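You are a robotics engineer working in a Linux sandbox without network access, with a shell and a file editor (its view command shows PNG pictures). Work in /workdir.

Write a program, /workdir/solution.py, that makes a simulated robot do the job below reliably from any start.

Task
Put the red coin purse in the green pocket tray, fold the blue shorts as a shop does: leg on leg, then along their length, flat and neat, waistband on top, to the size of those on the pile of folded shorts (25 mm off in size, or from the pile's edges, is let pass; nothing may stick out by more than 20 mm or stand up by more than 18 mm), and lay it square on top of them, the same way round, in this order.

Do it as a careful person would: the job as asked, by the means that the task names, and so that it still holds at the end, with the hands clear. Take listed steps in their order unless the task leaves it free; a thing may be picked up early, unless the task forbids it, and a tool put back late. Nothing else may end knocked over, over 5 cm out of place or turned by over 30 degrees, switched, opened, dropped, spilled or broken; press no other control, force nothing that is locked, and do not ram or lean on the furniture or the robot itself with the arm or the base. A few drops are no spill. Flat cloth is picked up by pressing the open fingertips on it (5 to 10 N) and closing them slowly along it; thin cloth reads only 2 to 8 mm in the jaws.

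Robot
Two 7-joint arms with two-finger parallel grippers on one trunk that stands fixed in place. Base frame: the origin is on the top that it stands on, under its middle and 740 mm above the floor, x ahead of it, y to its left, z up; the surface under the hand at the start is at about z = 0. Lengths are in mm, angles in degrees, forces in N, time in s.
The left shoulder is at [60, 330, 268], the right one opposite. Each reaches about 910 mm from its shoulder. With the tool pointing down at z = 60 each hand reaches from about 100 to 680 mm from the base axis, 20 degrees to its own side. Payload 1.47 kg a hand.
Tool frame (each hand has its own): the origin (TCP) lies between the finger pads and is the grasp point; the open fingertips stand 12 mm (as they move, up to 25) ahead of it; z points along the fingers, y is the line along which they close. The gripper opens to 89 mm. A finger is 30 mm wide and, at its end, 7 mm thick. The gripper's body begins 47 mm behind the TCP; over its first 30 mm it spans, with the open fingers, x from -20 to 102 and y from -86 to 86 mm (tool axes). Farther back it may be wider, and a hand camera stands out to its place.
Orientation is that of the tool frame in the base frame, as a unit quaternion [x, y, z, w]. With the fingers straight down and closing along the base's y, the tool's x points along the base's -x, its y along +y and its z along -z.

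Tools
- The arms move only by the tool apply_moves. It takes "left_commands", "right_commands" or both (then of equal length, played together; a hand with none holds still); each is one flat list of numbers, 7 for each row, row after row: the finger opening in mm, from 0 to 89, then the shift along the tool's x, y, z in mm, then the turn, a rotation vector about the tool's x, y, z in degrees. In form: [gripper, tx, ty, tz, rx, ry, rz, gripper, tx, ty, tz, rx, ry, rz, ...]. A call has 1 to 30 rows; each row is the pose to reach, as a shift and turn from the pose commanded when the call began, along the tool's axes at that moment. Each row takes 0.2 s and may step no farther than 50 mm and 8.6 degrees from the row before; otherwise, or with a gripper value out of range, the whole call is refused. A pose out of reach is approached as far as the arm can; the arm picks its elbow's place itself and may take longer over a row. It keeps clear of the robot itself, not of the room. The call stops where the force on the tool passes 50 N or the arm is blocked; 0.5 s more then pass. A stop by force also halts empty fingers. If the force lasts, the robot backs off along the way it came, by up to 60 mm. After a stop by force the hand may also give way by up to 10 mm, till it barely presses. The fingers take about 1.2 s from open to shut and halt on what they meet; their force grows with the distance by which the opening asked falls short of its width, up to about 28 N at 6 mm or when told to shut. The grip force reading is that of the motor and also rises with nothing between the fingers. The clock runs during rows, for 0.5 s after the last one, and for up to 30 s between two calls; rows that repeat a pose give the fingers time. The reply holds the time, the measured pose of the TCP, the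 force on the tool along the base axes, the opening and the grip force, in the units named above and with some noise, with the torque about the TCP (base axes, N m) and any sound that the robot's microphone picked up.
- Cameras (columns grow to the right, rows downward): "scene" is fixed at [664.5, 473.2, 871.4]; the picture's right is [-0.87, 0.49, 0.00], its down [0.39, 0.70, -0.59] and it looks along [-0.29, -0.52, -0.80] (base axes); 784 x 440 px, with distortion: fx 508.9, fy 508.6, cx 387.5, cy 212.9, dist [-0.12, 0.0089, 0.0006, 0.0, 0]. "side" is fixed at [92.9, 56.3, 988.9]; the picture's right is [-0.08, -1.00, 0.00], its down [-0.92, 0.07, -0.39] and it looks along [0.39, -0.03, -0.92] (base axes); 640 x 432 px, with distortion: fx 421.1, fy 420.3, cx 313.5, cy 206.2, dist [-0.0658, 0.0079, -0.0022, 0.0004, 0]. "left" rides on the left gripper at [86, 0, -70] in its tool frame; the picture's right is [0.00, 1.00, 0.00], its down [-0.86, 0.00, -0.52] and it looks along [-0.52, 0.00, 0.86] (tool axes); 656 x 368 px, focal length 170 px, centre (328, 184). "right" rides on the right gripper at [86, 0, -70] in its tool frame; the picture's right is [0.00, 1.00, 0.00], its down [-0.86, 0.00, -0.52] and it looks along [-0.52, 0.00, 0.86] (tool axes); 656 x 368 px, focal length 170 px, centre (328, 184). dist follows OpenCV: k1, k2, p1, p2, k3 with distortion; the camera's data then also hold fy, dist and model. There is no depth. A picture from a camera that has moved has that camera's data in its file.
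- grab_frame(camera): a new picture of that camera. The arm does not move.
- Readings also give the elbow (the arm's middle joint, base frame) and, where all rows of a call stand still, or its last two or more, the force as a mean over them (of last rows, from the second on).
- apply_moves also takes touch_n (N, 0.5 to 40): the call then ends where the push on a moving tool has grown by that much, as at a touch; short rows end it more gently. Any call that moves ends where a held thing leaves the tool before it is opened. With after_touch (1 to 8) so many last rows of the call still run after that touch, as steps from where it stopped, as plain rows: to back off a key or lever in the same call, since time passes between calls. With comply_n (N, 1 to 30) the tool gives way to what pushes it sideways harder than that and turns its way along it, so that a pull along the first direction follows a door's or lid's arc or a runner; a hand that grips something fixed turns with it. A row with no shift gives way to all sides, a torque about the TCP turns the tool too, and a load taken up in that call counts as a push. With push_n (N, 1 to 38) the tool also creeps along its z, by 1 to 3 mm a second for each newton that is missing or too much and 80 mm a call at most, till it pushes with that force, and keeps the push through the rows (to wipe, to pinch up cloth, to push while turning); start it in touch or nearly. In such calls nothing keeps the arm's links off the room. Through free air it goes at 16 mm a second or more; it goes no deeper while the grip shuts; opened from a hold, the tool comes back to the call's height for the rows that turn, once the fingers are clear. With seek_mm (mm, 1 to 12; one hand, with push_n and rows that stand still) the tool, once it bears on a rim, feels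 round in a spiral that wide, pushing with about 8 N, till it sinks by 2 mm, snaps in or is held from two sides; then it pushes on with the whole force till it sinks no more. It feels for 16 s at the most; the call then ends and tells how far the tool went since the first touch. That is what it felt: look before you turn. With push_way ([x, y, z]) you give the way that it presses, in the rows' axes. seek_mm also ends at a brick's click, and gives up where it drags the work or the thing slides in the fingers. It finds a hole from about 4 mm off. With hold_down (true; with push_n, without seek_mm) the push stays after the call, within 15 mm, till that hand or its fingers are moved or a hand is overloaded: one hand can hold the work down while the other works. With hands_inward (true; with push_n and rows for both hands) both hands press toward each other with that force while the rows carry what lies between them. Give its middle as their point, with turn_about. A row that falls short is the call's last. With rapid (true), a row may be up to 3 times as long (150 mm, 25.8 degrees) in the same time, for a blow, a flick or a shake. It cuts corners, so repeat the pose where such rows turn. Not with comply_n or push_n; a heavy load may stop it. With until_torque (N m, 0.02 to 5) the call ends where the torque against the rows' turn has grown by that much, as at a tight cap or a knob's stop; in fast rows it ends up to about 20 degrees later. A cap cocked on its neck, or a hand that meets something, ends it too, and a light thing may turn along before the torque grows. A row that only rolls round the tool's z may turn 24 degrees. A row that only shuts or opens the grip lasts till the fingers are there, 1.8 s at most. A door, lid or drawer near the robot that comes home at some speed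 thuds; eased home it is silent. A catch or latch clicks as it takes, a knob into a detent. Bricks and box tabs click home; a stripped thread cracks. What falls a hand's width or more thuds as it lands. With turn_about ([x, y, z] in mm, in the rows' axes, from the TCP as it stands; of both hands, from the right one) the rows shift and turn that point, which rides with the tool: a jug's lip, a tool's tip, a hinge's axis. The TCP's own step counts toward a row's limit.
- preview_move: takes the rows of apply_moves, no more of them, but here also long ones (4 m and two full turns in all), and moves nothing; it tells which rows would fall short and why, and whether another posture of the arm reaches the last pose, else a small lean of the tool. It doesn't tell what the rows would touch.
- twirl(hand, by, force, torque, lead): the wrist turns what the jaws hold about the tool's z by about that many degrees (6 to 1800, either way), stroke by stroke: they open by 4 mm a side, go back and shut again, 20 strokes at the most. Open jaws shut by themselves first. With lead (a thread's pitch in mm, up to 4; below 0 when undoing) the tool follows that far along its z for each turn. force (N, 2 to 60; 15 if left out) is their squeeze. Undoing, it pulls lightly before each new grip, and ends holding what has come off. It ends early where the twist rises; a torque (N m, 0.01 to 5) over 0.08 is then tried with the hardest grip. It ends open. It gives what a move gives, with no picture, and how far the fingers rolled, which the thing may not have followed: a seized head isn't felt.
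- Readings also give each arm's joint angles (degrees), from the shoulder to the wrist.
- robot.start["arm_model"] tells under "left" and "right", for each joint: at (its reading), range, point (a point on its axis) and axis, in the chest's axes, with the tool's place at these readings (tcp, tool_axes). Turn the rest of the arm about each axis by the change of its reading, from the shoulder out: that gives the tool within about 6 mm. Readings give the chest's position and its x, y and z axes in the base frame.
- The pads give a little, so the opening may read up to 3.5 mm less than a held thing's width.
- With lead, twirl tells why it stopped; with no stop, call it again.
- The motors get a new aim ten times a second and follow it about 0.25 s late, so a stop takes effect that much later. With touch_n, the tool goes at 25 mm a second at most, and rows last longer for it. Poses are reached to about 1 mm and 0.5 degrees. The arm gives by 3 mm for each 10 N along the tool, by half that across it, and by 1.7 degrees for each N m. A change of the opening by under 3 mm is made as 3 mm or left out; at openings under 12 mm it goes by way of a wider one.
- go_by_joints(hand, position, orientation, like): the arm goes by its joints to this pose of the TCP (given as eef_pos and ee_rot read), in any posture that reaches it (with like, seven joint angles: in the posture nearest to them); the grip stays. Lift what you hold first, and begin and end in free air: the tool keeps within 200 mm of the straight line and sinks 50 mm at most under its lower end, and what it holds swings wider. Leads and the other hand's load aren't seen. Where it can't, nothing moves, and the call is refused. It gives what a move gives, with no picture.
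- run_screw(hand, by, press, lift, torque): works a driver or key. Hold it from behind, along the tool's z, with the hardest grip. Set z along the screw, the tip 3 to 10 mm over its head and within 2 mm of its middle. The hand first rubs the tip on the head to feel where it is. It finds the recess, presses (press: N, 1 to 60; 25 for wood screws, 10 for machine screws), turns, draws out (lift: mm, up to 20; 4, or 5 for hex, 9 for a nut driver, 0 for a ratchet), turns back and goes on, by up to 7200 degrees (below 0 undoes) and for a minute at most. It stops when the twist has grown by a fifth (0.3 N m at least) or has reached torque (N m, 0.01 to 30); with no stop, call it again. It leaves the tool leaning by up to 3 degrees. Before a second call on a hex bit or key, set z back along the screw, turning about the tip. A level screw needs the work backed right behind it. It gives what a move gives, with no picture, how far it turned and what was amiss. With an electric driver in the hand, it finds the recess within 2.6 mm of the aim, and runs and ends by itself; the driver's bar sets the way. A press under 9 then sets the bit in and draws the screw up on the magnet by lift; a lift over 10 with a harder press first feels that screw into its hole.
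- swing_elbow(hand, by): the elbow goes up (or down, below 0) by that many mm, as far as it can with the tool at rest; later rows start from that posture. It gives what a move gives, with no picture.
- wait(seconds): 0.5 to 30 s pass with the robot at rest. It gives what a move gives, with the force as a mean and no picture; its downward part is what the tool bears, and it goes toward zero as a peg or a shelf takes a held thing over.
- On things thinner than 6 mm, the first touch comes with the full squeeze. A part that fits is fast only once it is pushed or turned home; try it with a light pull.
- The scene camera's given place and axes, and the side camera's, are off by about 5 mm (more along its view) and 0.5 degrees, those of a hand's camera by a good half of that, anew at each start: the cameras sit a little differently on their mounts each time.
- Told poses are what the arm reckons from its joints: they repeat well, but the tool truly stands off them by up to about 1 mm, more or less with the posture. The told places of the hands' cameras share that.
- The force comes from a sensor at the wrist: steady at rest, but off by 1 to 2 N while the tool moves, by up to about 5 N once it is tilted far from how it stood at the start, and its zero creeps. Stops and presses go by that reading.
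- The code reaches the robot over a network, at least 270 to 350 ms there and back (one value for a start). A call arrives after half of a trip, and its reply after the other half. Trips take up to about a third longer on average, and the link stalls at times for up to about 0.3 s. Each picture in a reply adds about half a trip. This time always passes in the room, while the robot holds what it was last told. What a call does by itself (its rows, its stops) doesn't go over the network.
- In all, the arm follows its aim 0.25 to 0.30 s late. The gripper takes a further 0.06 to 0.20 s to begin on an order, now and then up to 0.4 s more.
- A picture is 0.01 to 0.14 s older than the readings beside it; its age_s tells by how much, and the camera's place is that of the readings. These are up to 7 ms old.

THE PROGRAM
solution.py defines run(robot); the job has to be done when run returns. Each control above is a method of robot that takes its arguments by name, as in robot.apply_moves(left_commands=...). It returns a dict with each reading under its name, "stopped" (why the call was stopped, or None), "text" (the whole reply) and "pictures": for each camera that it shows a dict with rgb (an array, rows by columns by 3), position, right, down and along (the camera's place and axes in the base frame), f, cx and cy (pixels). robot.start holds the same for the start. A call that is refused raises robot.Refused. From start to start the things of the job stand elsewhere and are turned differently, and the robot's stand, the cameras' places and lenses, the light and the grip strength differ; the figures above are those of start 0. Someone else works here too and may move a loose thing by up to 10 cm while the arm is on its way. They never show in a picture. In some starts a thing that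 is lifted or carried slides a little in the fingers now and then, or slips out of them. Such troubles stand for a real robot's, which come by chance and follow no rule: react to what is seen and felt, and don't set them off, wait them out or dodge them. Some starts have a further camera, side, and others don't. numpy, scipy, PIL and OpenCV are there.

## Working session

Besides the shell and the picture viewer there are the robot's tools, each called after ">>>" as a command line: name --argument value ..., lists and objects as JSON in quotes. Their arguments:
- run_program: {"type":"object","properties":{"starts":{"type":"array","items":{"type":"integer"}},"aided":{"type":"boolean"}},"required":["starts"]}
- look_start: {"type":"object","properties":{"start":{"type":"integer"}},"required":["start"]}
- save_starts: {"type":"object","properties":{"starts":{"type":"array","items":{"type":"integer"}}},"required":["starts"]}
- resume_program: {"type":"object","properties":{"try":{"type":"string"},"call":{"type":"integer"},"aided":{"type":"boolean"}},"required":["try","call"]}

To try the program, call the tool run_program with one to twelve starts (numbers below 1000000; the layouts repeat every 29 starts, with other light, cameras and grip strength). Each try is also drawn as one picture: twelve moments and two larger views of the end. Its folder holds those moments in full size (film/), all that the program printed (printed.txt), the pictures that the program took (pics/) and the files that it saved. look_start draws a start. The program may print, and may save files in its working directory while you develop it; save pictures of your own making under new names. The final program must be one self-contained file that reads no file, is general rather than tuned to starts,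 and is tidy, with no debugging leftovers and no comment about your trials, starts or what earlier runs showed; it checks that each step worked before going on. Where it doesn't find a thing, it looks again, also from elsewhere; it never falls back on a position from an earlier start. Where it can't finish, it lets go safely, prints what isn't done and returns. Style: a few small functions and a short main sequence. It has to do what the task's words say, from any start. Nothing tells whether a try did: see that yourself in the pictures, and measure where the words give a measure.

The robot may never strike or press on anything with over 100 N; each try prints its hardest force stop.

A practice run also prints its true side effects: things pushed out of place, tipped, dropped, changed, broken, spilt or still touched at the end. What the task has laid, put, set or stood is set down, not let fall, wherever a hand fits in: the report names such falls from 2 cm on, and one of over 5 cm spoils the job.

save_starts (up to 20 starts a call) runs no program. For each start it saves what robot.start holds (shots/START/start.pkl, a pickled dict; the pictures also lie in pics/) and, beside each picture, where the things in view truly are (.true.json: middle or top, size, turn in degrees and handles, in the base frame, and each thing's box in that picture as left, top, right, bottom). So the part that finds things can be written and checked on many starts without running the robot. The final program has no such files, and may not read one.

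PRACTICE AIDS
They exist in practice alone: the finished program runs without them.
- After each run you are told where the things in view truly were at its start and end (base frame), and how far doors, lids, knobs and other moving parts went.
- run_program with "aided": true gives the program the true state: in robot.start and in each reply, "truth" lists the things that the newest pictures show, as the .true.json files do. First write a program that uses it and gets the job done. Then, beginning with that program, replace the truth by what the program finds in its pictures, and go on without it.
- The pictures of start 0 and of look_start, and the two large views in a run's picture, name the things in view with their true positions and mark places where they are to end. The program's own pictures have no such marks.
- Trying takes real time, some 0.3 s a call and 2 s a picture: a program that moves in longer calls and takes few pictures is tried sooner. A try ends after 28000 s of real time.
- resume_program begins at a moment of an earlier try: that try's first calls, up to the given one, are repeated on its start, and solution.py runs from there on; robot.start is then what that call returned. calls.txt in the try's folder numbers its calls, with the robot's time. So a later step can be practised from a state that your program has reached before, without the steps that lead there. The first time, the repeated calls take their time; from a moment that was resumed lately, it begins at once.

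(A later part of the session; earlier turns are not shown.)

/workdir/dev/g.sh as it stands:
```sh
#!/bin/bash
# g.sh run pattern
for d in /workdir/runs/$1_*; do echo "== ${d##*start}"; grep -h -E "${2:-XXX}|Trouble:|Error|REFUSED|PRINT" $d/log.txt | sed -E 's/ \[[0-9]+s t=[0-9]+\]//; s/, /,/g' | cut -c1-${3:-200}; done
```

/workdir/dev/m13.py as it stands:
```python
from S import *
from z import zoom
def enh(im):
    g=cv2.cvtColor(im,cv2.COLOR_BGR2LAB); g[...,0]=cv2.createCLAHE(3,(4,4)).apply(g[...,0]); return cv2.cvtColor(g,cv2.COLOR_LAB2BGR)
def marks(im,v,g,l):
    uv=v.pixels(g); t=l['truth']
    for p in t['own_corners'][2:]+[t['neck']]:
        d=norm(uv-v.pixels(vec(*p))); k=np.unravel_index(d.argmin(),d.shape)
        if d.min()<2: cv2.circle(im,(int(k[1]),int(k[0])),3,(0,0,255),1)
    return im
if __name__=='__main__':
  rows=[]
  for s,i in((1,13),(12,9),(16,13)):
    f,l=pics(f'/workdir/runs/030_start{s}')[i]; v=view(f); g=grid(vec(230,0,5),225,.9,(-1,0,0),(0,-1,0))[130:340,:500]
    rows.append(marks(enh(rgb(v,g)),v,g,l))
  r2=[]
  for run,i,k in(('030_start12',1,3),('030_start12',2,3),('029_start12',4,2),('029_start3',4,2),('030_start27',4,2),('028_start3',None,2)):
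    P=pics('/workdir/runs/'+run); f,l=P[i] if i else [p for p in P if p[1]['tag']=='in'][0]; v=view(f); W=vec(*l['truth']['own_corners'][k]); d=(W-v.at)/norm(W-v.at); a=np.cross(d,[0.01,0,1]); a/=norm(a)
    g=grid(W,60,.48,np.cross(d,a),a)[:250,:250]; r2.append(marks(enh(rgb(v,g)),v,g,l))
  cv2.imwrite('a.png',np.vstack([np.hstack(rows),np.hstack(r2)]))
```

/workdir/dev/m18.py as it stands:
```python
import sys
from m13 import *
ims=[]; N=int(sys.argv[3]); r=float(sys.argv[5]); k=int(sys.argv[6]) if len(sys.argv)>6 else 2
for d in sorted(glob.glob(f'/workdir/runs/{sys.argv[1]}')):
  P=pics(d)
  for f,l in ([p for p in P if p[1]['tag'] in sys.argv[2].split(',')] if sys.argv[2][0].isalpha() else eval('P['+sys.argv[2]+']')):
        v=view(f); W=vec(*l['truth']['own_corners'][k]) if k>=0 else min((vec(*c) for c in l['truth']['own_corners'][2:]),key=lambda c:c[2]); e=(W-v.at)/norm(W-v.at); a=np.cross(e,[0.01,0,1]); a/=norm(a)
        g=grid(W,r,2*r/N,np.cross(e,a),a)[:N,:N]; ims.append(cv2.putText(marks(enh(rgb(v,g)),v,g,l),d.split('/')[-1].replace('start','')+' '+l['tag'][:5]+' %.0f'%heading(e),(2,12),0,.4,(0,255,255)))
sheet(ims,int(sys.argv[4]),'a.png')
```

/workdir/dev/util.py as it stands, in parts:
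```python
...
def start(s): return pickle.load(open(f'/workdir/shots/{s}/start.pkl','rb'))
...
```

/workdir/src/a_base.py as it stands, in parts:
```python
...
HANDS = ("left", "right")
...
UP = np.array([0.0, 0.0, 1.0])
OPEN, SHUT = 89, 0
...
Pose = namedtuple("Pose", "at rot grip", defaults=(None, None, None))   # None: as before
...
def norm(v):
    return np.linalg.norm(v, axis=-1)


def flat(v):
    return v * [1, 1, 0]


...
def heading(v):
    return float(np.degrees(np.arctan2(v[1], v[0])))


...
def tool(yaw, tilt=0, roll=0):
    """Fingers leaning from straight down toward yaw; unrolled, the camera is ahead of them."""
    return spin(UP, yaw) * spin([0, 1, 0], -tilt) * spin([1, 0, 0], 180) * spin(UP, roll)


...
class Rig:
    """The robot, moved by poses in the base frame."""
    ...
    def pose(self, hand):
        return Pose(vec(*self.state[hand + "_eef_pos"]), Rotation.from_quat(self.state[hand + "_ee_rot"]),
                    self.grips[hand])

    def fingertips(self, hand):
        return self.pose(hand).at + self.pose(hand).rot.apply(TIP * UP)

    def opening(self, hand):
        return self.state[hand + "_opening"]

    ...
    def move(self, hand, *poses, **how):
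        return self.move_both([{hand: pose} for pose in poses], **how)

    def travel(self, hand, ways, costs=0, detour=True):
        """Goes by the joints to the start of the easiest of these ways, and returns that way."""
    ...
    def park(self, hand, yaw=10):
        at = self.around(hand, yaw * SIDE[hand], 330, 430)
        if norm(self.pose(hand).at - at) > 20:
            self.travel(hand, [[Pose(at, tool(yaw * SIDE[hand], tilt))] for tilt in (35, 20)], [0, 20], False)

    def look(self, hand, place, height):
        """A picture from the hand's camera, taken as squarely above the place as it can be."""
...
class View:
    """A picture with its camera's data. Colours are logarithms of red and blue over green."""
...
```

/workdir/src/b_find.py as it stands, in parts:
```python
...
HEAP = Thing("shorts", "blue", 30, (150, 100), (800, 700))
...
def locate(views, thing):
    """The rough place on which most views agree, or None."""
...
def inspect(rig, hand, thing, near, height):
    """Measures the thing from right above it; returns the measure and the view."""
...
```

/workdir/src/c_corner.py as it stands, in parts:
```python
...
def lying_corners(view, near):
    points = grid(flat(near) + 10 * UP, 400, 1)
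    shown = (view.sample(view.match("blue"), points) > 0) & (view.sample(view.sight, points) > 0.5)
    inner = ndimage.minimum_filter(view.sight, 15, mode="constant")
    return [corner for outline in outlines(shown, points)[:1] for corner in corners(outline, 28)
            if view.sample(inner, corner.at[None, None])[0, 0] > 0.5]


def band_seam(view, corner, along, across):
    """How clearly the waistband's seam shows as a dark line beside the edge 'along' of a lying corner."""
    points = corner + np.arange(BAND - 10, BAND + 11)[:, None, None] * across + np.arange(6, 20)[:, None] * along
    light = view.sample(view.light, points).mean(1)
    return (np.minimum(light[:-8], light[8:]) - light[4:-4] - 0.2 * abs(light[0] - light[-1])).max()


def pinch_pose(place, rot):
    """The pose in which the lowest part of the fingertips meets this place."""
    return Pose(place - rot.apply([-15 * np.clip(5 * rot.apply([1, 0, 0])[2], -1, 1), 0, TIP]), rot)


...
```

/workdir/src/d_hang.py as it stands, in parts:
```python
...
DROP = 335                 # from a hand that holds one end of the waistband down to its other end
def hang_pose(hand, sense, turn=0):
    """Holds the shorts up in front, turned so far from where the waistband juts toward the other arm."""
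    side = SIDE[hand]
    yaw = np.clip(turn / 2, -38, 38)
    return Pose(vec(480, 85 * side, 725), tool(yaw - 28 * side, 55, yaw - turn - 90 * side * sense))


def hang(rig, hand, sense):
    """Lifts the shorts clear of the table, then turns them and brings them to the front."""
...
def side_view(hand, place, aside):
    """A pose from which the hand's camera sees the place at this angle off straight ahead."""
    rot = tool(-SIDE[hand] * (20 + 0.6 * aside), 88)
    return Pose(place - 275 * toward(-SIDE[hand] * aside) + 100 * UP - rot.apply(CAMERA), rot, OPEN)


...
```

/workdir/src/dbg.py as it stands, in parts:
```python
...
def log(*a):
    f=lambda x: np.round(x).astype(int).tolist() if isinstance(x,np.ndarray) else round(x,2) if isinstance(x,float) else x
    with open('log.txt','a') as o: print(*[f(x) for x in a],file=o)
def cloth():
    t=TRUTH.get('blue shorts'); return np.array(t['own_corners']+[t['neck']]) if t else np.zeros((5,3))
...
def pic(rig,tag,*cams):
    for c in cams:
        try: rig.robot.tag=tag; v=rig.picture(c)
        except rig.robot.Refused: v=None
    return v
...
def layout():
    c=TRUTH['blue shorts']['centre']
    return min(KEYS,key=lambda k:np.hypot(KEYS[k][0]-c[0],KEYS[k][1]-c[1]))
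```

View /workdir/dev/a.png

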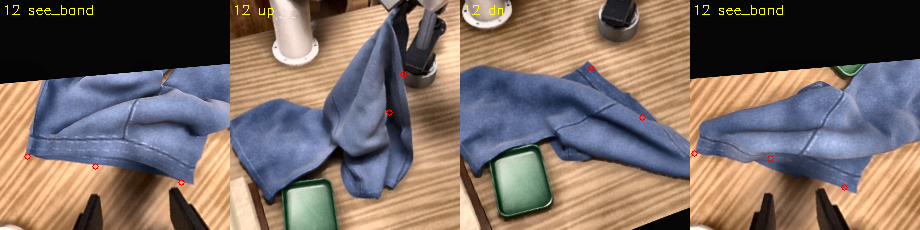

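```bash
cd /workdir/src; cat > x4.py <<'E'
PATHS=[[(-14,6),(10,6),(36,6)],[(-14,11),(10,11),(36,7)],[(-14,5),(-4,5),(10,16),(36,7)],[(2,30),(2,9),(36,7)]]
VAR={2:(0,0),3:(1,0),4:(2,0),7:(3,0),10:(0,45),12:(1,45),13:(2,45),25:(3,45)}
def run(robot):
    rig=Rig(robot); k,tilt=VAR[layout()]; h,o='right','left'; w=36
    views=[View(p,rig.opening(n) if n in HANDS else None) for n,p in robot.start['pictures'].items()]
    rig.park(o)
    heap,view=inspect(rig,h,HEAP,locate(views,HEAP),380); rough=lying_corners(view,heap.at)[0]
    view=rig.look(h,rough.at,270); c=min(lying_corners(view,rough.at),key=lambda c:c.flaw+norm(c.at-rough.at)/20)
    band,seam=max((c.before,c.after),(c.after,c.before),key=lambda E:band_seam(view,c.at,*E))
    n=np.cross(seam,UP); band=n*np.sign(n@band); W=lambda:np.array([(cloth()[3]-flat(c.at))@d for d in(band,seam,UP)]); w0=W()
    r=tool(heading(seam),tilt); P=[pinch_pose(flat(c.at)+15*seam+(b-w/2)*band+z*UP,r) for b,z in PATHS[k]]
    rig.travel(h,[[Pose(P[0].at+120*UP,r),P[0]]])
    rig.move(h,Pose(P[0].at+40*UP,r,w),Pose(),Pose()); rig.move(h,P[0],Pose(),*P[1:],step=5); pic(rig,'a',h); w1=W()
    rig.move(h,Pose(P[-1].at-20*UP),step=5,touch_n=4)
    rig.move(h,Pose(),Pose(grip=w/2),Pose(grip=SHUT),push_n=7)
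    rig.move(h,Pose(P[-1].at+120*UP)); pic(rig,'b',h); p=rig.pose(h); w2=p.rot.inv().apply(cloth()[3]-p.at)
    rig.travel(o,[[side_view(o,hang_pose(h,1).at-DROP*UP,75)]])
    hang(rig,h,1); pic(rig,'on',o); c=cloth()
    log('VAR',k,tilt,w0,w1,w2,rig.opening(h),'CW2',int(norm(c[4]-c[2])),'az',int(heading(c[2]-rig.fingertips(h))),int(c[2][2]))
E
./mk x4.py
```

```text
(no output)
```

>>> run_program --starts '[2,3,4,7,10,12,13,25]' --aided true

```text
start 2: the program ran to its end; ended at 46 s after 20 calls; force stops 0; side effects: none; picture: runs/056_start2/film.png
truly, at the start (base frame, mm): red coin purse middle [323.0, -221.0, 10.0], turned 144.0 degrees; din dish top [438.0, 50.0, 4.0], turned 126.0 degrees; blue shorts middle [325.0, -497.0, 34.0], its own corners (two of the hem, then the upper outer ends) [[351.0, -536.0, 1.0], [434.0, -436.0, 1.0], [357.0, -365.0, 5.0], [237.0, -455.0, 2.0]], the middle of its top edge [362.0, -428.0, 1.0], 18% lying open; green pocket tray middle [438.0, 50.0, 11.0], turned 126.0 degrees; folded beige shorts middle [599.0, -144.0, 30.0], turned 50.0 degrees; folded grey shorts middle [620.0, -147.0, 14.0], turned 48.0 degrees; linen board middle [604.0, -142.0, 3.0], turned 49.0 degrees
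truly, at the end (base frame, mm): red coin purse middle [323.0, -221.0, 10.0], turned 144.0 degrees; din dish top [438.0, 50.0, 4.0], turned 126.0 degrees; blue shorts middle [333.0, -498.0, 33.0], its own corners (two of the hem, then the upper outer ends) [[352.0, -537.0, 1.0], [446.0, -434.0, 1.0], [371.0, -363.0, 6.0], [257.0, -450.0, 3.0]], the middle of its top edge [376.0, -428.0, 2.0], 18% lying open; green pocket tray middle [438.0, 50.0, 11.0], turned 126.0 degrees

start 3: the program ran to its end; ended at 40 s after 18 calls; force stops 0; side effects: none; picture: runs/056_start3/film.png
truly, at the start (base frame, mm): red coin purse middle [383.0, -444.0, 10.0], turned 132.0 degrees; din dish top [454.0, -200.0, 4.0], turned 131.0 degrees; blue shorts middle [416.0, -709.0, 34.0], its own corners (two of the hem, then the upper outer ends) [[444.0, -746.0, 1.0], [520.0, -640.0, 1.0], [440.0, -575.0, 5.0], [325.0, -671.0, 2.0]], the middle of its top edge [448.0, -638.0, 1.0], 18% lying open; green pocket tray middle [454.0, -200.0, 11.0], turned 131.0 degrees; folded beige shorts middle [655.0, -358.0, 30.0], turned 43.0 degrees; folded grey shorts middle [677.0, -365.0, 14.0], turned 41.0 degrees; linen board middle [660.0, -357.0, 3.0], turned 42.0 degrees
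truly, at the end (base frame, mm): red coin purse middle [383.0, -444.0, 10.0], turned 132.0 degrees; din dish top [454.0, -200.0, 4.0], turned 131.0 degrees; blue shorts middle [430.0, -209.0, 40.0], its own corners (two of the hem, then the upper outer ends) [[370.0, -216.0, 16.0], [523.0, -312.0, 42.0], [483.0, -135.0, 7.0], [353.0, 7.0, 2.0]], the middle of its top edge [409.0, -131.0, 1.0], 20% lying open

start 4: the program ran to its end; ended at 45 s after 20 calls; force stops 0; side effects: none; picture: runs/056_start4/film.png
truly, at the start (base frame, mm): red coin purse middle [362.0, -324.0, 10.0], turned 133.0 degrees; din dish top [521.0, -79.0, 4.0], turned 148.0 degrees; blue shorts middle [415.0, -639.0, 34.0], its own corners (two of the hem, then the upper outer ends) [[443.0, -676.0, 1.0], [520.0, -571.0, 1.0], [440.0, -505.0, 5.0], [324.0, -600.0, 2.0]], the middle of its top edge [448.0, -568.0, 1.0], 18% lying open; green pocket tray middle [521.0, -79.0, 11.0], turned 148.0 degrees; folded beige shorts middle [664.0, -282.0, 30.0], turned 49.0 degrees; folded grey shorts middle [685.0, -285.0, 14.0], turned 47.0 degrees; linen board middle [669.0, -280.0, 3.0], turned 48.0 degrees
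truly, at the end (base frame, mm): red coin purse middle [362.0, -324.0, 10.0], turned 133.0 degrees; din dish top [521.0, -79.0, 4.0], turned 148.0 degrees; blue shorts middle [418.0, -646.0, 32.0], its own corners (two of the hem, then the upper outer ends) [[445.0, -679.0, 1.0], [519.0, -565.0, 1.0], [432.0, -508.0, 6.0], [317.0, -619.0, 2.0]], the middle of its top edge [448.0, -570.0, 2.0], 18% lying open

start 7: the program ran to its end; ended at 47 s after 20 calls; force stops 0; side effects: din shorts is still touched; picture: runs/056_start7/film.png
truly, at the start (base frame, mm): red coin purse middle [340.0, -341.0, 10.0], turned 115.0 degrees; din dish top [422.0, -88.0, 4.0], turned 152.0 degrees; blue shorts middle [347.0, -622.0, 34.0], its own corners (two of the hem, then the upper outer ends) [[373.0, -660.0, 1.0], [454.0, -559.0, 1.0], [377.0, -489.0, 5.0], [258.0, -581.0, 2.0]], the middle of its top edge [383.0, -552.0, 1.0], 18% lying open; green pocket tray middle [422.0, -88.0, 11.0], turned 152.0 degrees; folded beige shorts middle [586.0, -278.0, 30.0], turned 45.0 degrees; folded grey shorts middle [609.0, -282.0, 14.0], turned 42.0 degrees; linen board middle [591.0, -276.0, 3.0], turned 44.0 degrees
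truly, at the end (base frame, mm): red coin purse middle [340.0, -341.0, 10.0], turned 115.0 degrees; din dish top [422.0, -88.0, 4.0], turned 152.0 degrees; blue shorts middle [509.0, -81.0, 404.0], its own corners (two of the hem, then the upper outer ends) [[436.0, -111.0, 289.0], [525.0, 8.0, 73.0], [474.0, 2.0, 363.0], [492.0, -60.0, 709.0]], the middle of its top edge [468.0, -36.0, 520.0], 12% lying open; green pocket tray middle [422.0, -88.0, 11.0], turned 152.0 degrees

start 10: the program ran to its end; ended at 46 s after 20 calls; force stops 0; side effects: none; picture: runs/056_start10/film.png
truly, at the start (base frame, mm): red coin purse middle [333.0, -242.0, 10.0], turned 104.0 degrees; din dish top [441.0, -101.0, 4.0], turned 135.0 degrees; blue shorts middle [365.0, -608.0, 34.0], its own corners (two of the hem, then the upper outer ends) [[386.0, -650.0, 1.0], [480.0, -561.0, 1.0], [413.0, -481.0, 5.0], [282.0, -555.0, 2.0]], the middle of its top edge [410.0, -545.0, 1.0], 18% lying open; green pocket tray middle [441.0, -101.0, 11.0], turned 135.0 degrees; folded beige shorts middle [632.0, -239.0, 30.0], turned 47.0 degrees; folded grey shorts middle [655.0, -242.0, 14.0], turned 44.0 degrees; linen board middle [637.0, -238.0, 3.0], turned 46.0 degrees
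truly, at the end (base frame, mm): red coin purse middle [333.0, -242.0, 10.0], turned 104.0 degrees; din dish top [441.0, -101.0, 4.0], turned 135.0 degrees; blue shorts middle [368.0, -609.0, 33.0], its own corners (two of the hem, then the upper outer ends) [[386.0, -651.0, 1.0], [483.0, -560.0, 1.0], [416.0, -480.0, 6.0], [308.0, -560.0, 2.0]], the middle of its top edge [415.0, -546.0, 1.0], 17% lying open

start 12: the program ran to its end; ended at 42 s after 19 calls; force stops 0; side effects: din shorts is still touched; picture: runs/056_start12/film.png
truly, at the start (base frame, mm): red coin purse middle [381.0, -217.0, 10.0], turned 143.0 degrees; din dish top [463.0, -66.0, 4.0], turned 125.0 degrees; blue shorts middle [375.0, -540.0, 34.0], its own corners (two of the hem, then the upper outer ends) [[389.0, -584.0, 1.0], [496.0, -511.0, 1.0], [442.0, -422.0, 5.0], [302.0, -475.0, 2.0]], the middle of its top edge [429.0, -484.0, 1.0], 18% lying open; green pocket tray middle [463.0, -66.0, 11.0], turned 125.0 degrees; folded beige shorts middle [666.0, -202.0, 30.0], turned 48.0 degrees; folded grey shorts middle [688.0, -206.0, 14.0], turned 46.0 degrees; linen board middle [670.0, -201.0, 3.0], turned 47.0 degrees
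truly, at the end (base frame, mm): red coin purse middle [381.0, -217.0, 10.0], turned 143.0 degrees; din dish top [463.0, -66.0, 4.0], turned 125.0 degrees; blue shorts middle [493.0, -66.0, 384.0], its own corners (two of the hem, then the upper outer ends) [[399.0, -86.0, 271.0], [521.0, -5.0, 42.0], [460.0, 30.0, 351.0], [480.0, -63.0, 719.0]], the middle of its top edge [446.0, -21.0, 533.0], 11% lying open; green pocket tray middle [463.0, -66.0, 11.0], turned 125.0 degrees

start 13: the program ran to its end; ended at 44 s after 19 calls; force stops 0; side effects: none; picture: runs/056_start13/film.png
truly, at the start (base frame, mm): red coin purse middle [415.0, -291.0, 10.0], turned 158.0 degrees; din dish top [471.0, -53.0, 4.0], turned 143.0 degrees; blue shorts middle [437.0, -523.0, 34.0], its own corners (two of the hem, then the upper outer ends) [[461.0, -562.0, 1.0], [547.0, -464.0, 1.0], [472.0, -391.0, 6.0], [349.0, -478.0, 2.0]], the middle of its top edge [476.0, -455.0, 1.0], 18% lying open; green pocket tray middle [471.0, -53.0, 11.0], turned 143.0 degrees; folded beige shorts middle [655.0, -219.0, 30.0], turned 46.0 degrees; folded grey shorts middle [678.0, -222.0, 14.0], turned 44.0 degrees; linen board middle [660.0, -218.0, 3.0], turned 45.0 degrees
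truly, at the end (base frame, mm): red coin purse middle [415.0, -291.0, 10.0], turned 158.0 degrees; din dish top [471.0, -53.0, 4.0], turned 143.0 degrees; blue shorts middle [438.0, -522.0, 33.0], its own corners (two of the hem, then the upper outer ends) [[461.0, -562.0, 1.0], [549.0, -463.0, 1.0], [475.0, -389.0, 6.0], [359.0, -474.0, 10.0]], the middle of its top edge [479.0, -454.0, 2.0], 18% lying open; green pocket tray middle [471.0, -53.0, 11.0], turned 143.0 degrees

start 25: the program ran to its end; ended at 46 s after 20 calls; force stops 0; side effects: din shorts is still touched; picture: runs/056_start25/film.png
truly, at the start (base frame, mm): red coin purse middle [386.0, -302.0, 10.0], turned 113.0 degrees; din dish top [471.0, -113.0, 4.0], turned 142.0 degrees; blue shorts middle [425.0, -581.0, 34.0], its own corners (two of the hem, then the upper outer ends) [[456.0, -615.0, 1.0], [523.0, -504.0, 1.0], [437.0, -445.0, 5.0], [331.0, -551.0, 2.0]], the middle of its top edge [451.0, -507.0, 1.0], 18% lying open; green pocket tray middle [471.0, -113.0, 11.0], turned 142.0 degrees
truly, at the end (base frame, mm): red coin purse middle [386.0, -302.0, 10.0], turned 113.0 degrees; din dish top [471.0, -113.0, 4.0], turned 142.0 degrees; blue shorts middle [497.0, -57.0, 407.0], its own corners (two of the hem, then the upper outer ends) [[434.0, -108.0, 267.0], [502.0, 27.0, 81.0], [444.0, 36.0, 398.0], [483.0, -61.0, 714.0]], the middle of its top edge [432.0, -22.0, 547.0], 12% lying open
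```

```bash
cd /workdir/dev; ./g.sh 056 "^VAR |!" | paste - - ; python3 m18.py '056_*' on 130 8 70; mv a.png b.png; python3 m18.py '056_*' a 130 8 60 3; python3 -c "
import cv2,numpy as np; cv2.imwrite('a.png',np.vstack([cv2.imread('a.png'),cv2.imread('b.png')]))"
```

```text
== 10	VAR 0 45 [9,4,2] [48,13,1] [-106,-16,106] 0.0 CW2 66 az -101 6
== 12	VAR 1 45 [11,5,2] [31,1,8] [-20,0,11] 2.0 CW2 189 az 116 352
== 13	VAR 2 45 [10,3,2] [39,2,6] [-106,-5,94] 0.0 CW2 65 az -94 6
== 2	VAR 0 0 [10,5,2] [49,10,2] [-12,-13,146] 0.0 CW2 65 az -113 6
== 25	VAR 3 45 [11,-1,2] [12,-1,2] [-21,1,17] 4.4 CW2 161 az 112 398
== 3	<run_path>.Trouble: stopped in row 21 (right hand): the held thing left the tool; the commanded pose is now the measured one
== 4	VAR 2 0 [3,9,2] [34,-3,7] [-17,3,145] 0.0 CW2 64 az -98 6
== 7	VAR 3 0 [7,2,2] [25,-1,2] [-17,0,26] 3.3 CW2 162 az 105 363
```

View /workdir/dev/a.png

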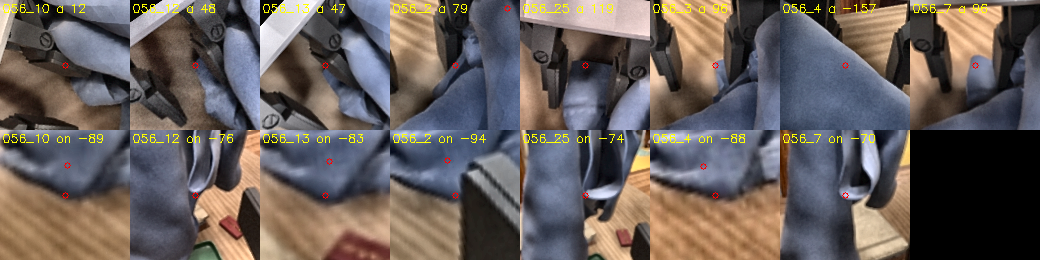

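```bash
cd /workdir/src; wc -l *.py mk; cat mk; cat a_base.py
```

```text
  322 a_base.py
  119 b_find.py
  101 c_corner.py
  105 d_hang.py
   57 dbg.py
   91 e_band.py
    7 ed.py
   25 x1.py
   11 x2.py
   16 x3.py
   19 x4.py
   11 x5.py
    3 mk
  887 total
#!/bin/bash
# mk [experiment] : builds solution.py with the development logger
cd /workdir/src; cat [a-h]_*.py $1 dbg.py > ../solution.py; python3 -m py_compile ../solution.py && rm -rf ../__pycache__ ../dev/a.png
"""Puts the purse in the tray, folds the shorts as a shop does and lays them on the pile.

Lengths are in mm, angles in degrees and places in the base frame.
"""
from collections import namedtuple
from itertools import product

import cv2
import numpy as np
from scipy import ndimage
from scipy.spatial.transform import Rotation

HANDS = ("left", "right")
OTHER = {"left": "right", "right": "left"}
SIDE = {"left": 1, "right": -1}
UP = np.array([0.0, 0.0, 1.0])
OPEN, SHUT = 89, 0
TIP = 24                                  # shut fingertips, ahead of the TCP
CAMERA = np.array([86.0, 0.0, -70.0])     # hand camera in the tool frame
CAMERA_LEAN = 31                          # angle between its view and the fingers

Pose = namedtuple("Pose", "at rot grip", defaults=(None, None, None))   # None: as before
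Blob = namedtuple("Blob", "at size yaw outline whole")                  # yaw of the long side


class Trouble(Exception):
    """A step did not work."""


# ---------------------------------------------------------------- geometry

def vec(*xyz):
    return np.array(xyz, float)


def norm(v):
    return np.linalg.norm(v, axis=-1)


def flat(v):
    return v * [1, 1, 0]


def toward(yaw):
    return vec(np.cos(np.radians(yaw)), np.sin(np.radians(yaw)), 0)


def heading(v):
    return float(np.degrees(np.arctan2(v[1], v[0])))


def wrap(angle, period=360):
    return (angle + period / 2) % period - period / 2


def spin(axis, angle):
    return Rotation.from_rotvec(np.asarray(axis, float) * angle, degrees=True)


def tool(yaw, tilt=0, roll=0):
    """Fingers leaning from straight down toward yaw; unrolled, the camera is ahead of them."""
    return spin(UP, yaw) * spin([0, 1, 0], -tilt) * spin([1, 0, 0], 180) * spin(UP, roll)


# ---------------------------------------------------------------- motion

class Arm:
    """Kinematics of one arm, for choosing poses and postures that it can reach."""

    def __init__(self, start, hand):
        model = {key: np.array(value) for key, value in start["arm_model"][hand].items()}
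        self.zero, self.axes, self.tool_axes = model["at"], model["axis"], model["tool_axes"].T
        self.low, self.high = model["range"].T
        self.points = model["point"] + start["chest position"]
        self.tcp = model["tcp"] + start["chest position"]
        self.shoulder, self.side = self.points[0], SIDE[hand]

    def forward(self, angles):
        rot, shift = np.tile(np.eye(3), (len(angles), 1, 1)), np.zeros((len(angles), 3))
        joints, axes = [], []
        for point, axis, turn in zip(self.points, self.axes, (angles - self.zero).T):
            joints.append(rot @ point + shift)
            axes.append(rot @ axis)
            rot = rot @ Rotation.from_rotvec(np.outer(turn, axis), degrees=True).as_matrix()
            shift = joints[-1] - rot @ point
        return rot @ self.tcp + shift, rot @ self.tool_axes, np.stack(joints, 1), np.stack(axes, 1)

    def solve(self, angles, at, rot):
        """Joint angles near the given ones for each pose, and how badly each one fits."""
        ease = vec(1, 1, 0.5, 1, 1, 1, 2)
        for _ in range(35):
            tcp, now, joints, axes = self.forward(angles)
            twist = Rotation.from_matrix(rot @ now.transpose(0, 2, 1)).as_rotvec()
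            error = np.hstack([(at - tcp) / 300, twist])
            jac = np.dstack([np.cross(axes, tcp[:, None] - joints) / 300, axes]) * ease[:, None]
            pull = np.linalg.solve(jac.transpose(0, 2, 1) @ jac + 3e-3 * np.eye(6), error[..., None])
            step = ease * (jac @ pull)[..., 0]
            step /= np.maximum(1, 2.5 * np.abs(step).max(1, keepdims=True))
            angles = np.clip(angles + np.degrees(step), self.low, self.high)
        return angles, 5000 * np.maximum(norm(error) - 0.005, 0) + self.strain(angles, at, rot, joints)

    def strain(self, angles, at, rot, joints):
        """A cost that grows near joint limits, the table, the arms' feet and the trunk."""
        elbow, wrist = joints[:, 3], joints[:, 5]
        parts = np.stack([elbow, (elbow + wrist) / 2, wrist, joints[:, 6],
                          at + rot @ vec(0, 0, -130), at + rot @ vec(50, 0, -90)], 1)
        cost = 2 * np.maximum(80 - parts[..., 2], 0).max(1)
        for foot, top, room in ((self.shoulder, 280, 150), (self.shoulder * [1, -1, 1], 600, 180),
                                (vec(0, 0, 0), 1000, 140)):
            gap = np.hypot(norm(flat(parts - foot)), np.maximum(parts[..., 2] - top, 0))
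            cost += np.maximum(room - gap, 0).max(1)
        slack = np.minimum(angles - self.low, self.high - angles)
        cost += np.maximum(vec(15, 35, 15, 8, 25, 15, 20) - slack, 0).sum(1)
        return cost + 0.05 * np.abs(angles[:, 2] + 15 * self.side) + 0.02 * np.abs(angles[:, 4])

    def rate(self, ways):
        """For lists of poses, all equally long: the cost of each and its best first posture."""
        seeds = []
        for way in ways:
            bearing = self.axes[0, 2] * heading(way[0].at - way[0].rot.apply([0, 0, 250]) - self.shoulder)
            seeds += [[bearing - 0.6 * upper, -30, upper, 120, fore, 60, 0]
                      for upper in (-45, 0, 45) for fore in (-70, 0, 70)]
        angles, worst, first = np.array(seeds), 0, None
        for poses in zip(*ways):
            angles, cost = self.solve(angles, np.repeat([p.at for p in poses], 9, 0),
                                      np.repeat([p.rot.as_matrix() for p in poses], 9, 0))
            worst, first = np.maximum(worst, cost), angles if first is None else first
        best = worst.reshape(-1, 9).argmin(1) + 9 * np.arange(len(ways))
        return worst[best], first[best]


def between(a, b, share):
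    turn = Rotation.from_rotvec((a.rot.inv() * b.rot).as_rotvec() * share)
    return Pose(a.at + share * (b.at - a.at), a.rot * turn, a.grip + share * (b.grip - a.grip))


def smoothed(path, rows):
    """The path as a running mean, which keeps hanging cloth from swinging."""
    padded = path[:1] * (rows - 1) + path + path[-1:] * (rows - 1)
    spans = [padded[i:i + rows] for i in range(len(path) + rows - 1)]
    return [Pose(np.mean([p.at for p in span], 0), Rotation.concatenate([p.rot for p in span]).mean(),
                 span[-1].grip) for span in spans]


class Rig:
    """The robot, moved by poses in the base frame."""

    def __init__(self, robot):
        self.robot, self.state = robot, robot.start
        self.arms = {hand: Arm(robot.start, hand) for hand in HANDS}
        self.grips = dict.fromkeys(HANDS, OPEN)

    def pose(self, hand):
        return Pose(vec(*self.state[hand + "_eef_pos"]), Rotation.from_quat(self.state[hand + "_ee_rot"]),
                    self.grips[hand])

    def fingertips(self, hand):
        return self.pose(hand).at + self.pose(hand).rot.apply(TIP * UP)

    def opening(self, hand):
        return self.state[hand + "_opening"]

    def distance(self, hand, place):
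        return norm(flat(place - self.arms[hand].shoulder))

    def bearing(self, hand, place):
        return heading(place - self.arms[hand].shoulder)

    def picture(self, camera):
        picture = self.robot.grab_frame(camera=camera)["pictures"][camera]
        return View(picture, self.opening(camera) if camera in HANDS else None)

    def wait(self, seconds):
        self.state = self.robot.wait(seconds=seconds)

    def paths(self, stages, step):
        """Rows for each hand, such that the hands reach each stage together."""
        paths = {hand: [self.pose(hand)] for hand in stages[0]}
        for stage in stages:
            legs = [(path, path[-1], Pose(*(old if new is None else new for old, new in zip(path[-1], stage[hand]))))
                    for hand, path in paths.items()]
            rows = 1 + int(max(max(norm(b.at - a.at) / step, np.degrees((a.rot.inv() * b.rot).magnitude()) / 8)
                               for _, a, b in legs))
            for path, a, b in legs:
                path += [between(a, b, (row + 1) / rows) for row in range(rows)]
        return paths

    def move_both(self, stages, step=45, calm=1, **feel):
        """Goes through stages, each with a pose for each hand; tells whether a touch ended the move."""
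        paths = {hand: smoothed(path, calm)[1:] for hand, path in self.paths(stages, step).items()}
        while any(paths.values()):
            commands, aims = {}, {}
            for hand, path in paths.items():
                here, part, paths[hand] = self.pose(hand), path[:30], path[30:]
                rows = [[np.clip(p.grip, SHUT, OPEN), *here.rot.inv().apply(p.at - here.at),
                         *(here.rot.inv() * p.rot).as_rotvec(degrees=True)] for p in part]
                commands[hand + "_commands"] = np.round(rows, 3).ravel().tolist()
                aims[hand], self.grips[hand] = part[-1].at, part[-1].grip
            self.state = self.robot.apply_moves(**commands, **feel)
            stop = self.state["stopped"]
            if stop and "touch_n" in feel and "force" in stop:
                return True
            if stop or ("push_n" not in feel and max(norm(self.pose(h).at - aims[h]) for h in aims) > 20):
                raise Trouble(stop or "a hand could not reach its place")
        return False

    def move(self, hand, *poses, **how):
        return self.move_both([{hand: pose} for pose in poses], **how)

    def travel(self, hand, ways, costs=0, detour=True):
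        """Goes by the joints to the start of the easiest of these ways, and returns that way."""
        strain, postures = self.arms[hand].rate(ways)
        for i in [i for i in np.argsort(strain + costs) if strain[i] < 70][:6]:
            first = ways[i][0]
            try:
                self.state = self.robot.go_by_joints(hand=hand, position=first.at.tolist(),
                                                     orientation=first.rot.as_quat().tolist(),
                                                     like=postures[i].tolist())
            except self.robot.Refused:
                continue
            if norm(self.pose(hand).at - first.at) < 10:
                return ways[i]
        if not detour:
            raise Trouble(f"the {hand} arm found no way")
        self.park(hand)
        return self.travel(hand, ways, costs, False)

    def around(self, hand, bearing, distance, height):
        return flat(self.arms[hand].shoulder) + distance * toward(bearing) + height * UP

    def park(self, hand, yaw=10):
        at = self.around(hand, yaw * SIDE[hand], 330, 430)
        if norm(self.pose(hand).at - at) > 20:
            self.travel(hand, [[Pose(at, tool(yaw * SIDE[hand], tilt))] for tilt in (35, 20)], [0, 20], False)

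    def look(self, hand, place, height):
        """A picture from the hand's camera, taken as squarely above the place as it can be."""
        ways, costs, bearing = [], [], self.bearing(hand, place)
        for turn in (0, -45, 45, -90, 90):
            for back in (-80, 0, 80, 180):
                rot = tool(bearing + turn, CAMERA_LEAN - 8 + np.degrees(np.arctan2(back, height)))
                ways.append([Pose(place - back * toward(bearing + turn) + height * UP - rot.apply(CAMERA), rot)])
                costs.append(abs(turn) / 15 + abs(back) / 8)
        self.travel(hand, ways, costs)
        return self.picture(hand)


# ---------------------------------------------------------------- seeing

class View:
    """A picture with its camera's data. Colours are logarithms of red and blue over green."""

    def __init__(self, picture, opening=None):
        self.rgb, self.at = picture["rgb"], vec(*picture["position"])
        self.axes = np.array([picture[name] for name in ("right", "down", "along")], float)
        self.focal = vec(picture["f"], picture.get("fy", picture["f"]))
        self.centre = vec(picture["cx"], picture["cy"])
        self.bend = (0, 0) if picture.get("dist") is None else picture["dist"][:2]
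        red, self.light, blue = cv2.split(np.log(cv2.GaussianBlur(self.rgb.astype(np.float32), (0, 0), 0.8) + 6))
        self.red, self.blue = red - self.light, blue - self.light
        self.sight = np.ones_like(red)
        if opening is not None:
            self.hide_gripper(opening / 2)

    def hide_gripper(self, gap):
        tip, rot = TIP - 11 * (2 * gap / OPEN) ** 2, spin([0, 1, 0], CAMERA_LEAN)
        finger = [(x, y, z) for x in (-17, 17) for y, z in ((gap - 1, tip), (gap + 9, tip), (gap + 18, -22),
                                                            (gap + 26, -45), (gap - 3, -45))]
        for side in (-1, 1):
            up, right, along = rot.apply(np.multiply(finger, [1, side, 1]) - CAMERA).T
            shadow = self.centre + self.focal * np.column_stack([right, -up]) / along[:, None]
            cv2.fillConvexPoly(self.sight, cv2.convexHull(shadow.astype(np.int32)), 0)
        self.sight[int(0.88 * len(self.sight)):] = 0

    def pixels(self, points):
        seen = (points - self.at) @ self.axes.T
        xy = seen[..., :2] / np.maximum(seen[..., 2:], 1e-3)
        square = np.minimum((xy ** 2).sum(-1, keepdims=True), 1.6)
        return self.centre + self.focal * xy * (1 + square * (self.bend[0] + square * self.bend[1]))

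    def sample(self, layer, points, outside=-1):
        where = np.clip(self.pixels(points), -9, 9999).astype(np.float32)
        return cv2.remap(layer, where, None, cv2.INTER_LINEAR, borderValue=outside)

    def match(self, colour):
        """Above zero where the picture shows this colour."""
        if colour == "red":
            return np.minimum(self.red + self.blue - 0.28, self.red - 0.35)
        if colour == "green":
            return np.minimum(-0.25 - self.red - self.blue, -self.red)
        if colour == "beige":
            return np.minimum(0.13 - np.abs(self.red - self.blue - 0.34), self.light - 4.3)
        return np.minimum(self.blue - 0.06, 0.1 - self.red)


def grid(middle, reach, cell, first=(1, 0, 0), second=(0, 1, 0)):
    """Points of a square patch of a plane, rows along the first axis."""
    steps = np.arange(-reach, reach + cell / 2, cell)
    return middle + steps[:, None, None] * vec(*first) + steps[None, :, None] * vec(*second)


def outlines(mask, points, bridge=3):
    """Outlines of the patches in a mask over a grid, as points in space, largest first."""
    mask = cv2.morphologyEx(mask.astype(np.uint8), cv2.MORPH_CLOSE,
                            cv2.getStructuringElement(cv2.MORPH_ELLIPSE, (bridge, bridge)))
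    found = cv2.findContours(mask, cv2.RETR_EXTERNAL, cv2.CHAIN_APPROX_NONE)[0]
    return [points[c[:, 0, 1], c[:, 0, 0]] for c in sorted(found, key=cv2.contourArea, reverse=True) if len(c) > 12]


def blobs(view, colour, points):
    """Patches of one colour on a level grid, each with its smallest rectangle."""
    cell, found = norm(points[0, 1] - points[0, 0]), []
    shown = (view.sample(view.match(colour), points) > 0) & (view.sample(view.sight, points) > 0.5)
    inner = ndimage.minimum_filter(view.sight, 9, mode="constant")
    for outline in outlines(shown, points, 2 * int(6 / cell) + 1):
        (x, y), size, yaw = cv2.minAreaRect(outline[:, :2].astype(np.float32))
        whole = view.sample(inner, outline[None]).min() > 0.5
        found.append(Blob(vec(x, y, outline[0, 2]), vec(max(size), min(size)), yaw + 90 * (size[0] < size[1]),
                          outline, whole))
    return found
```

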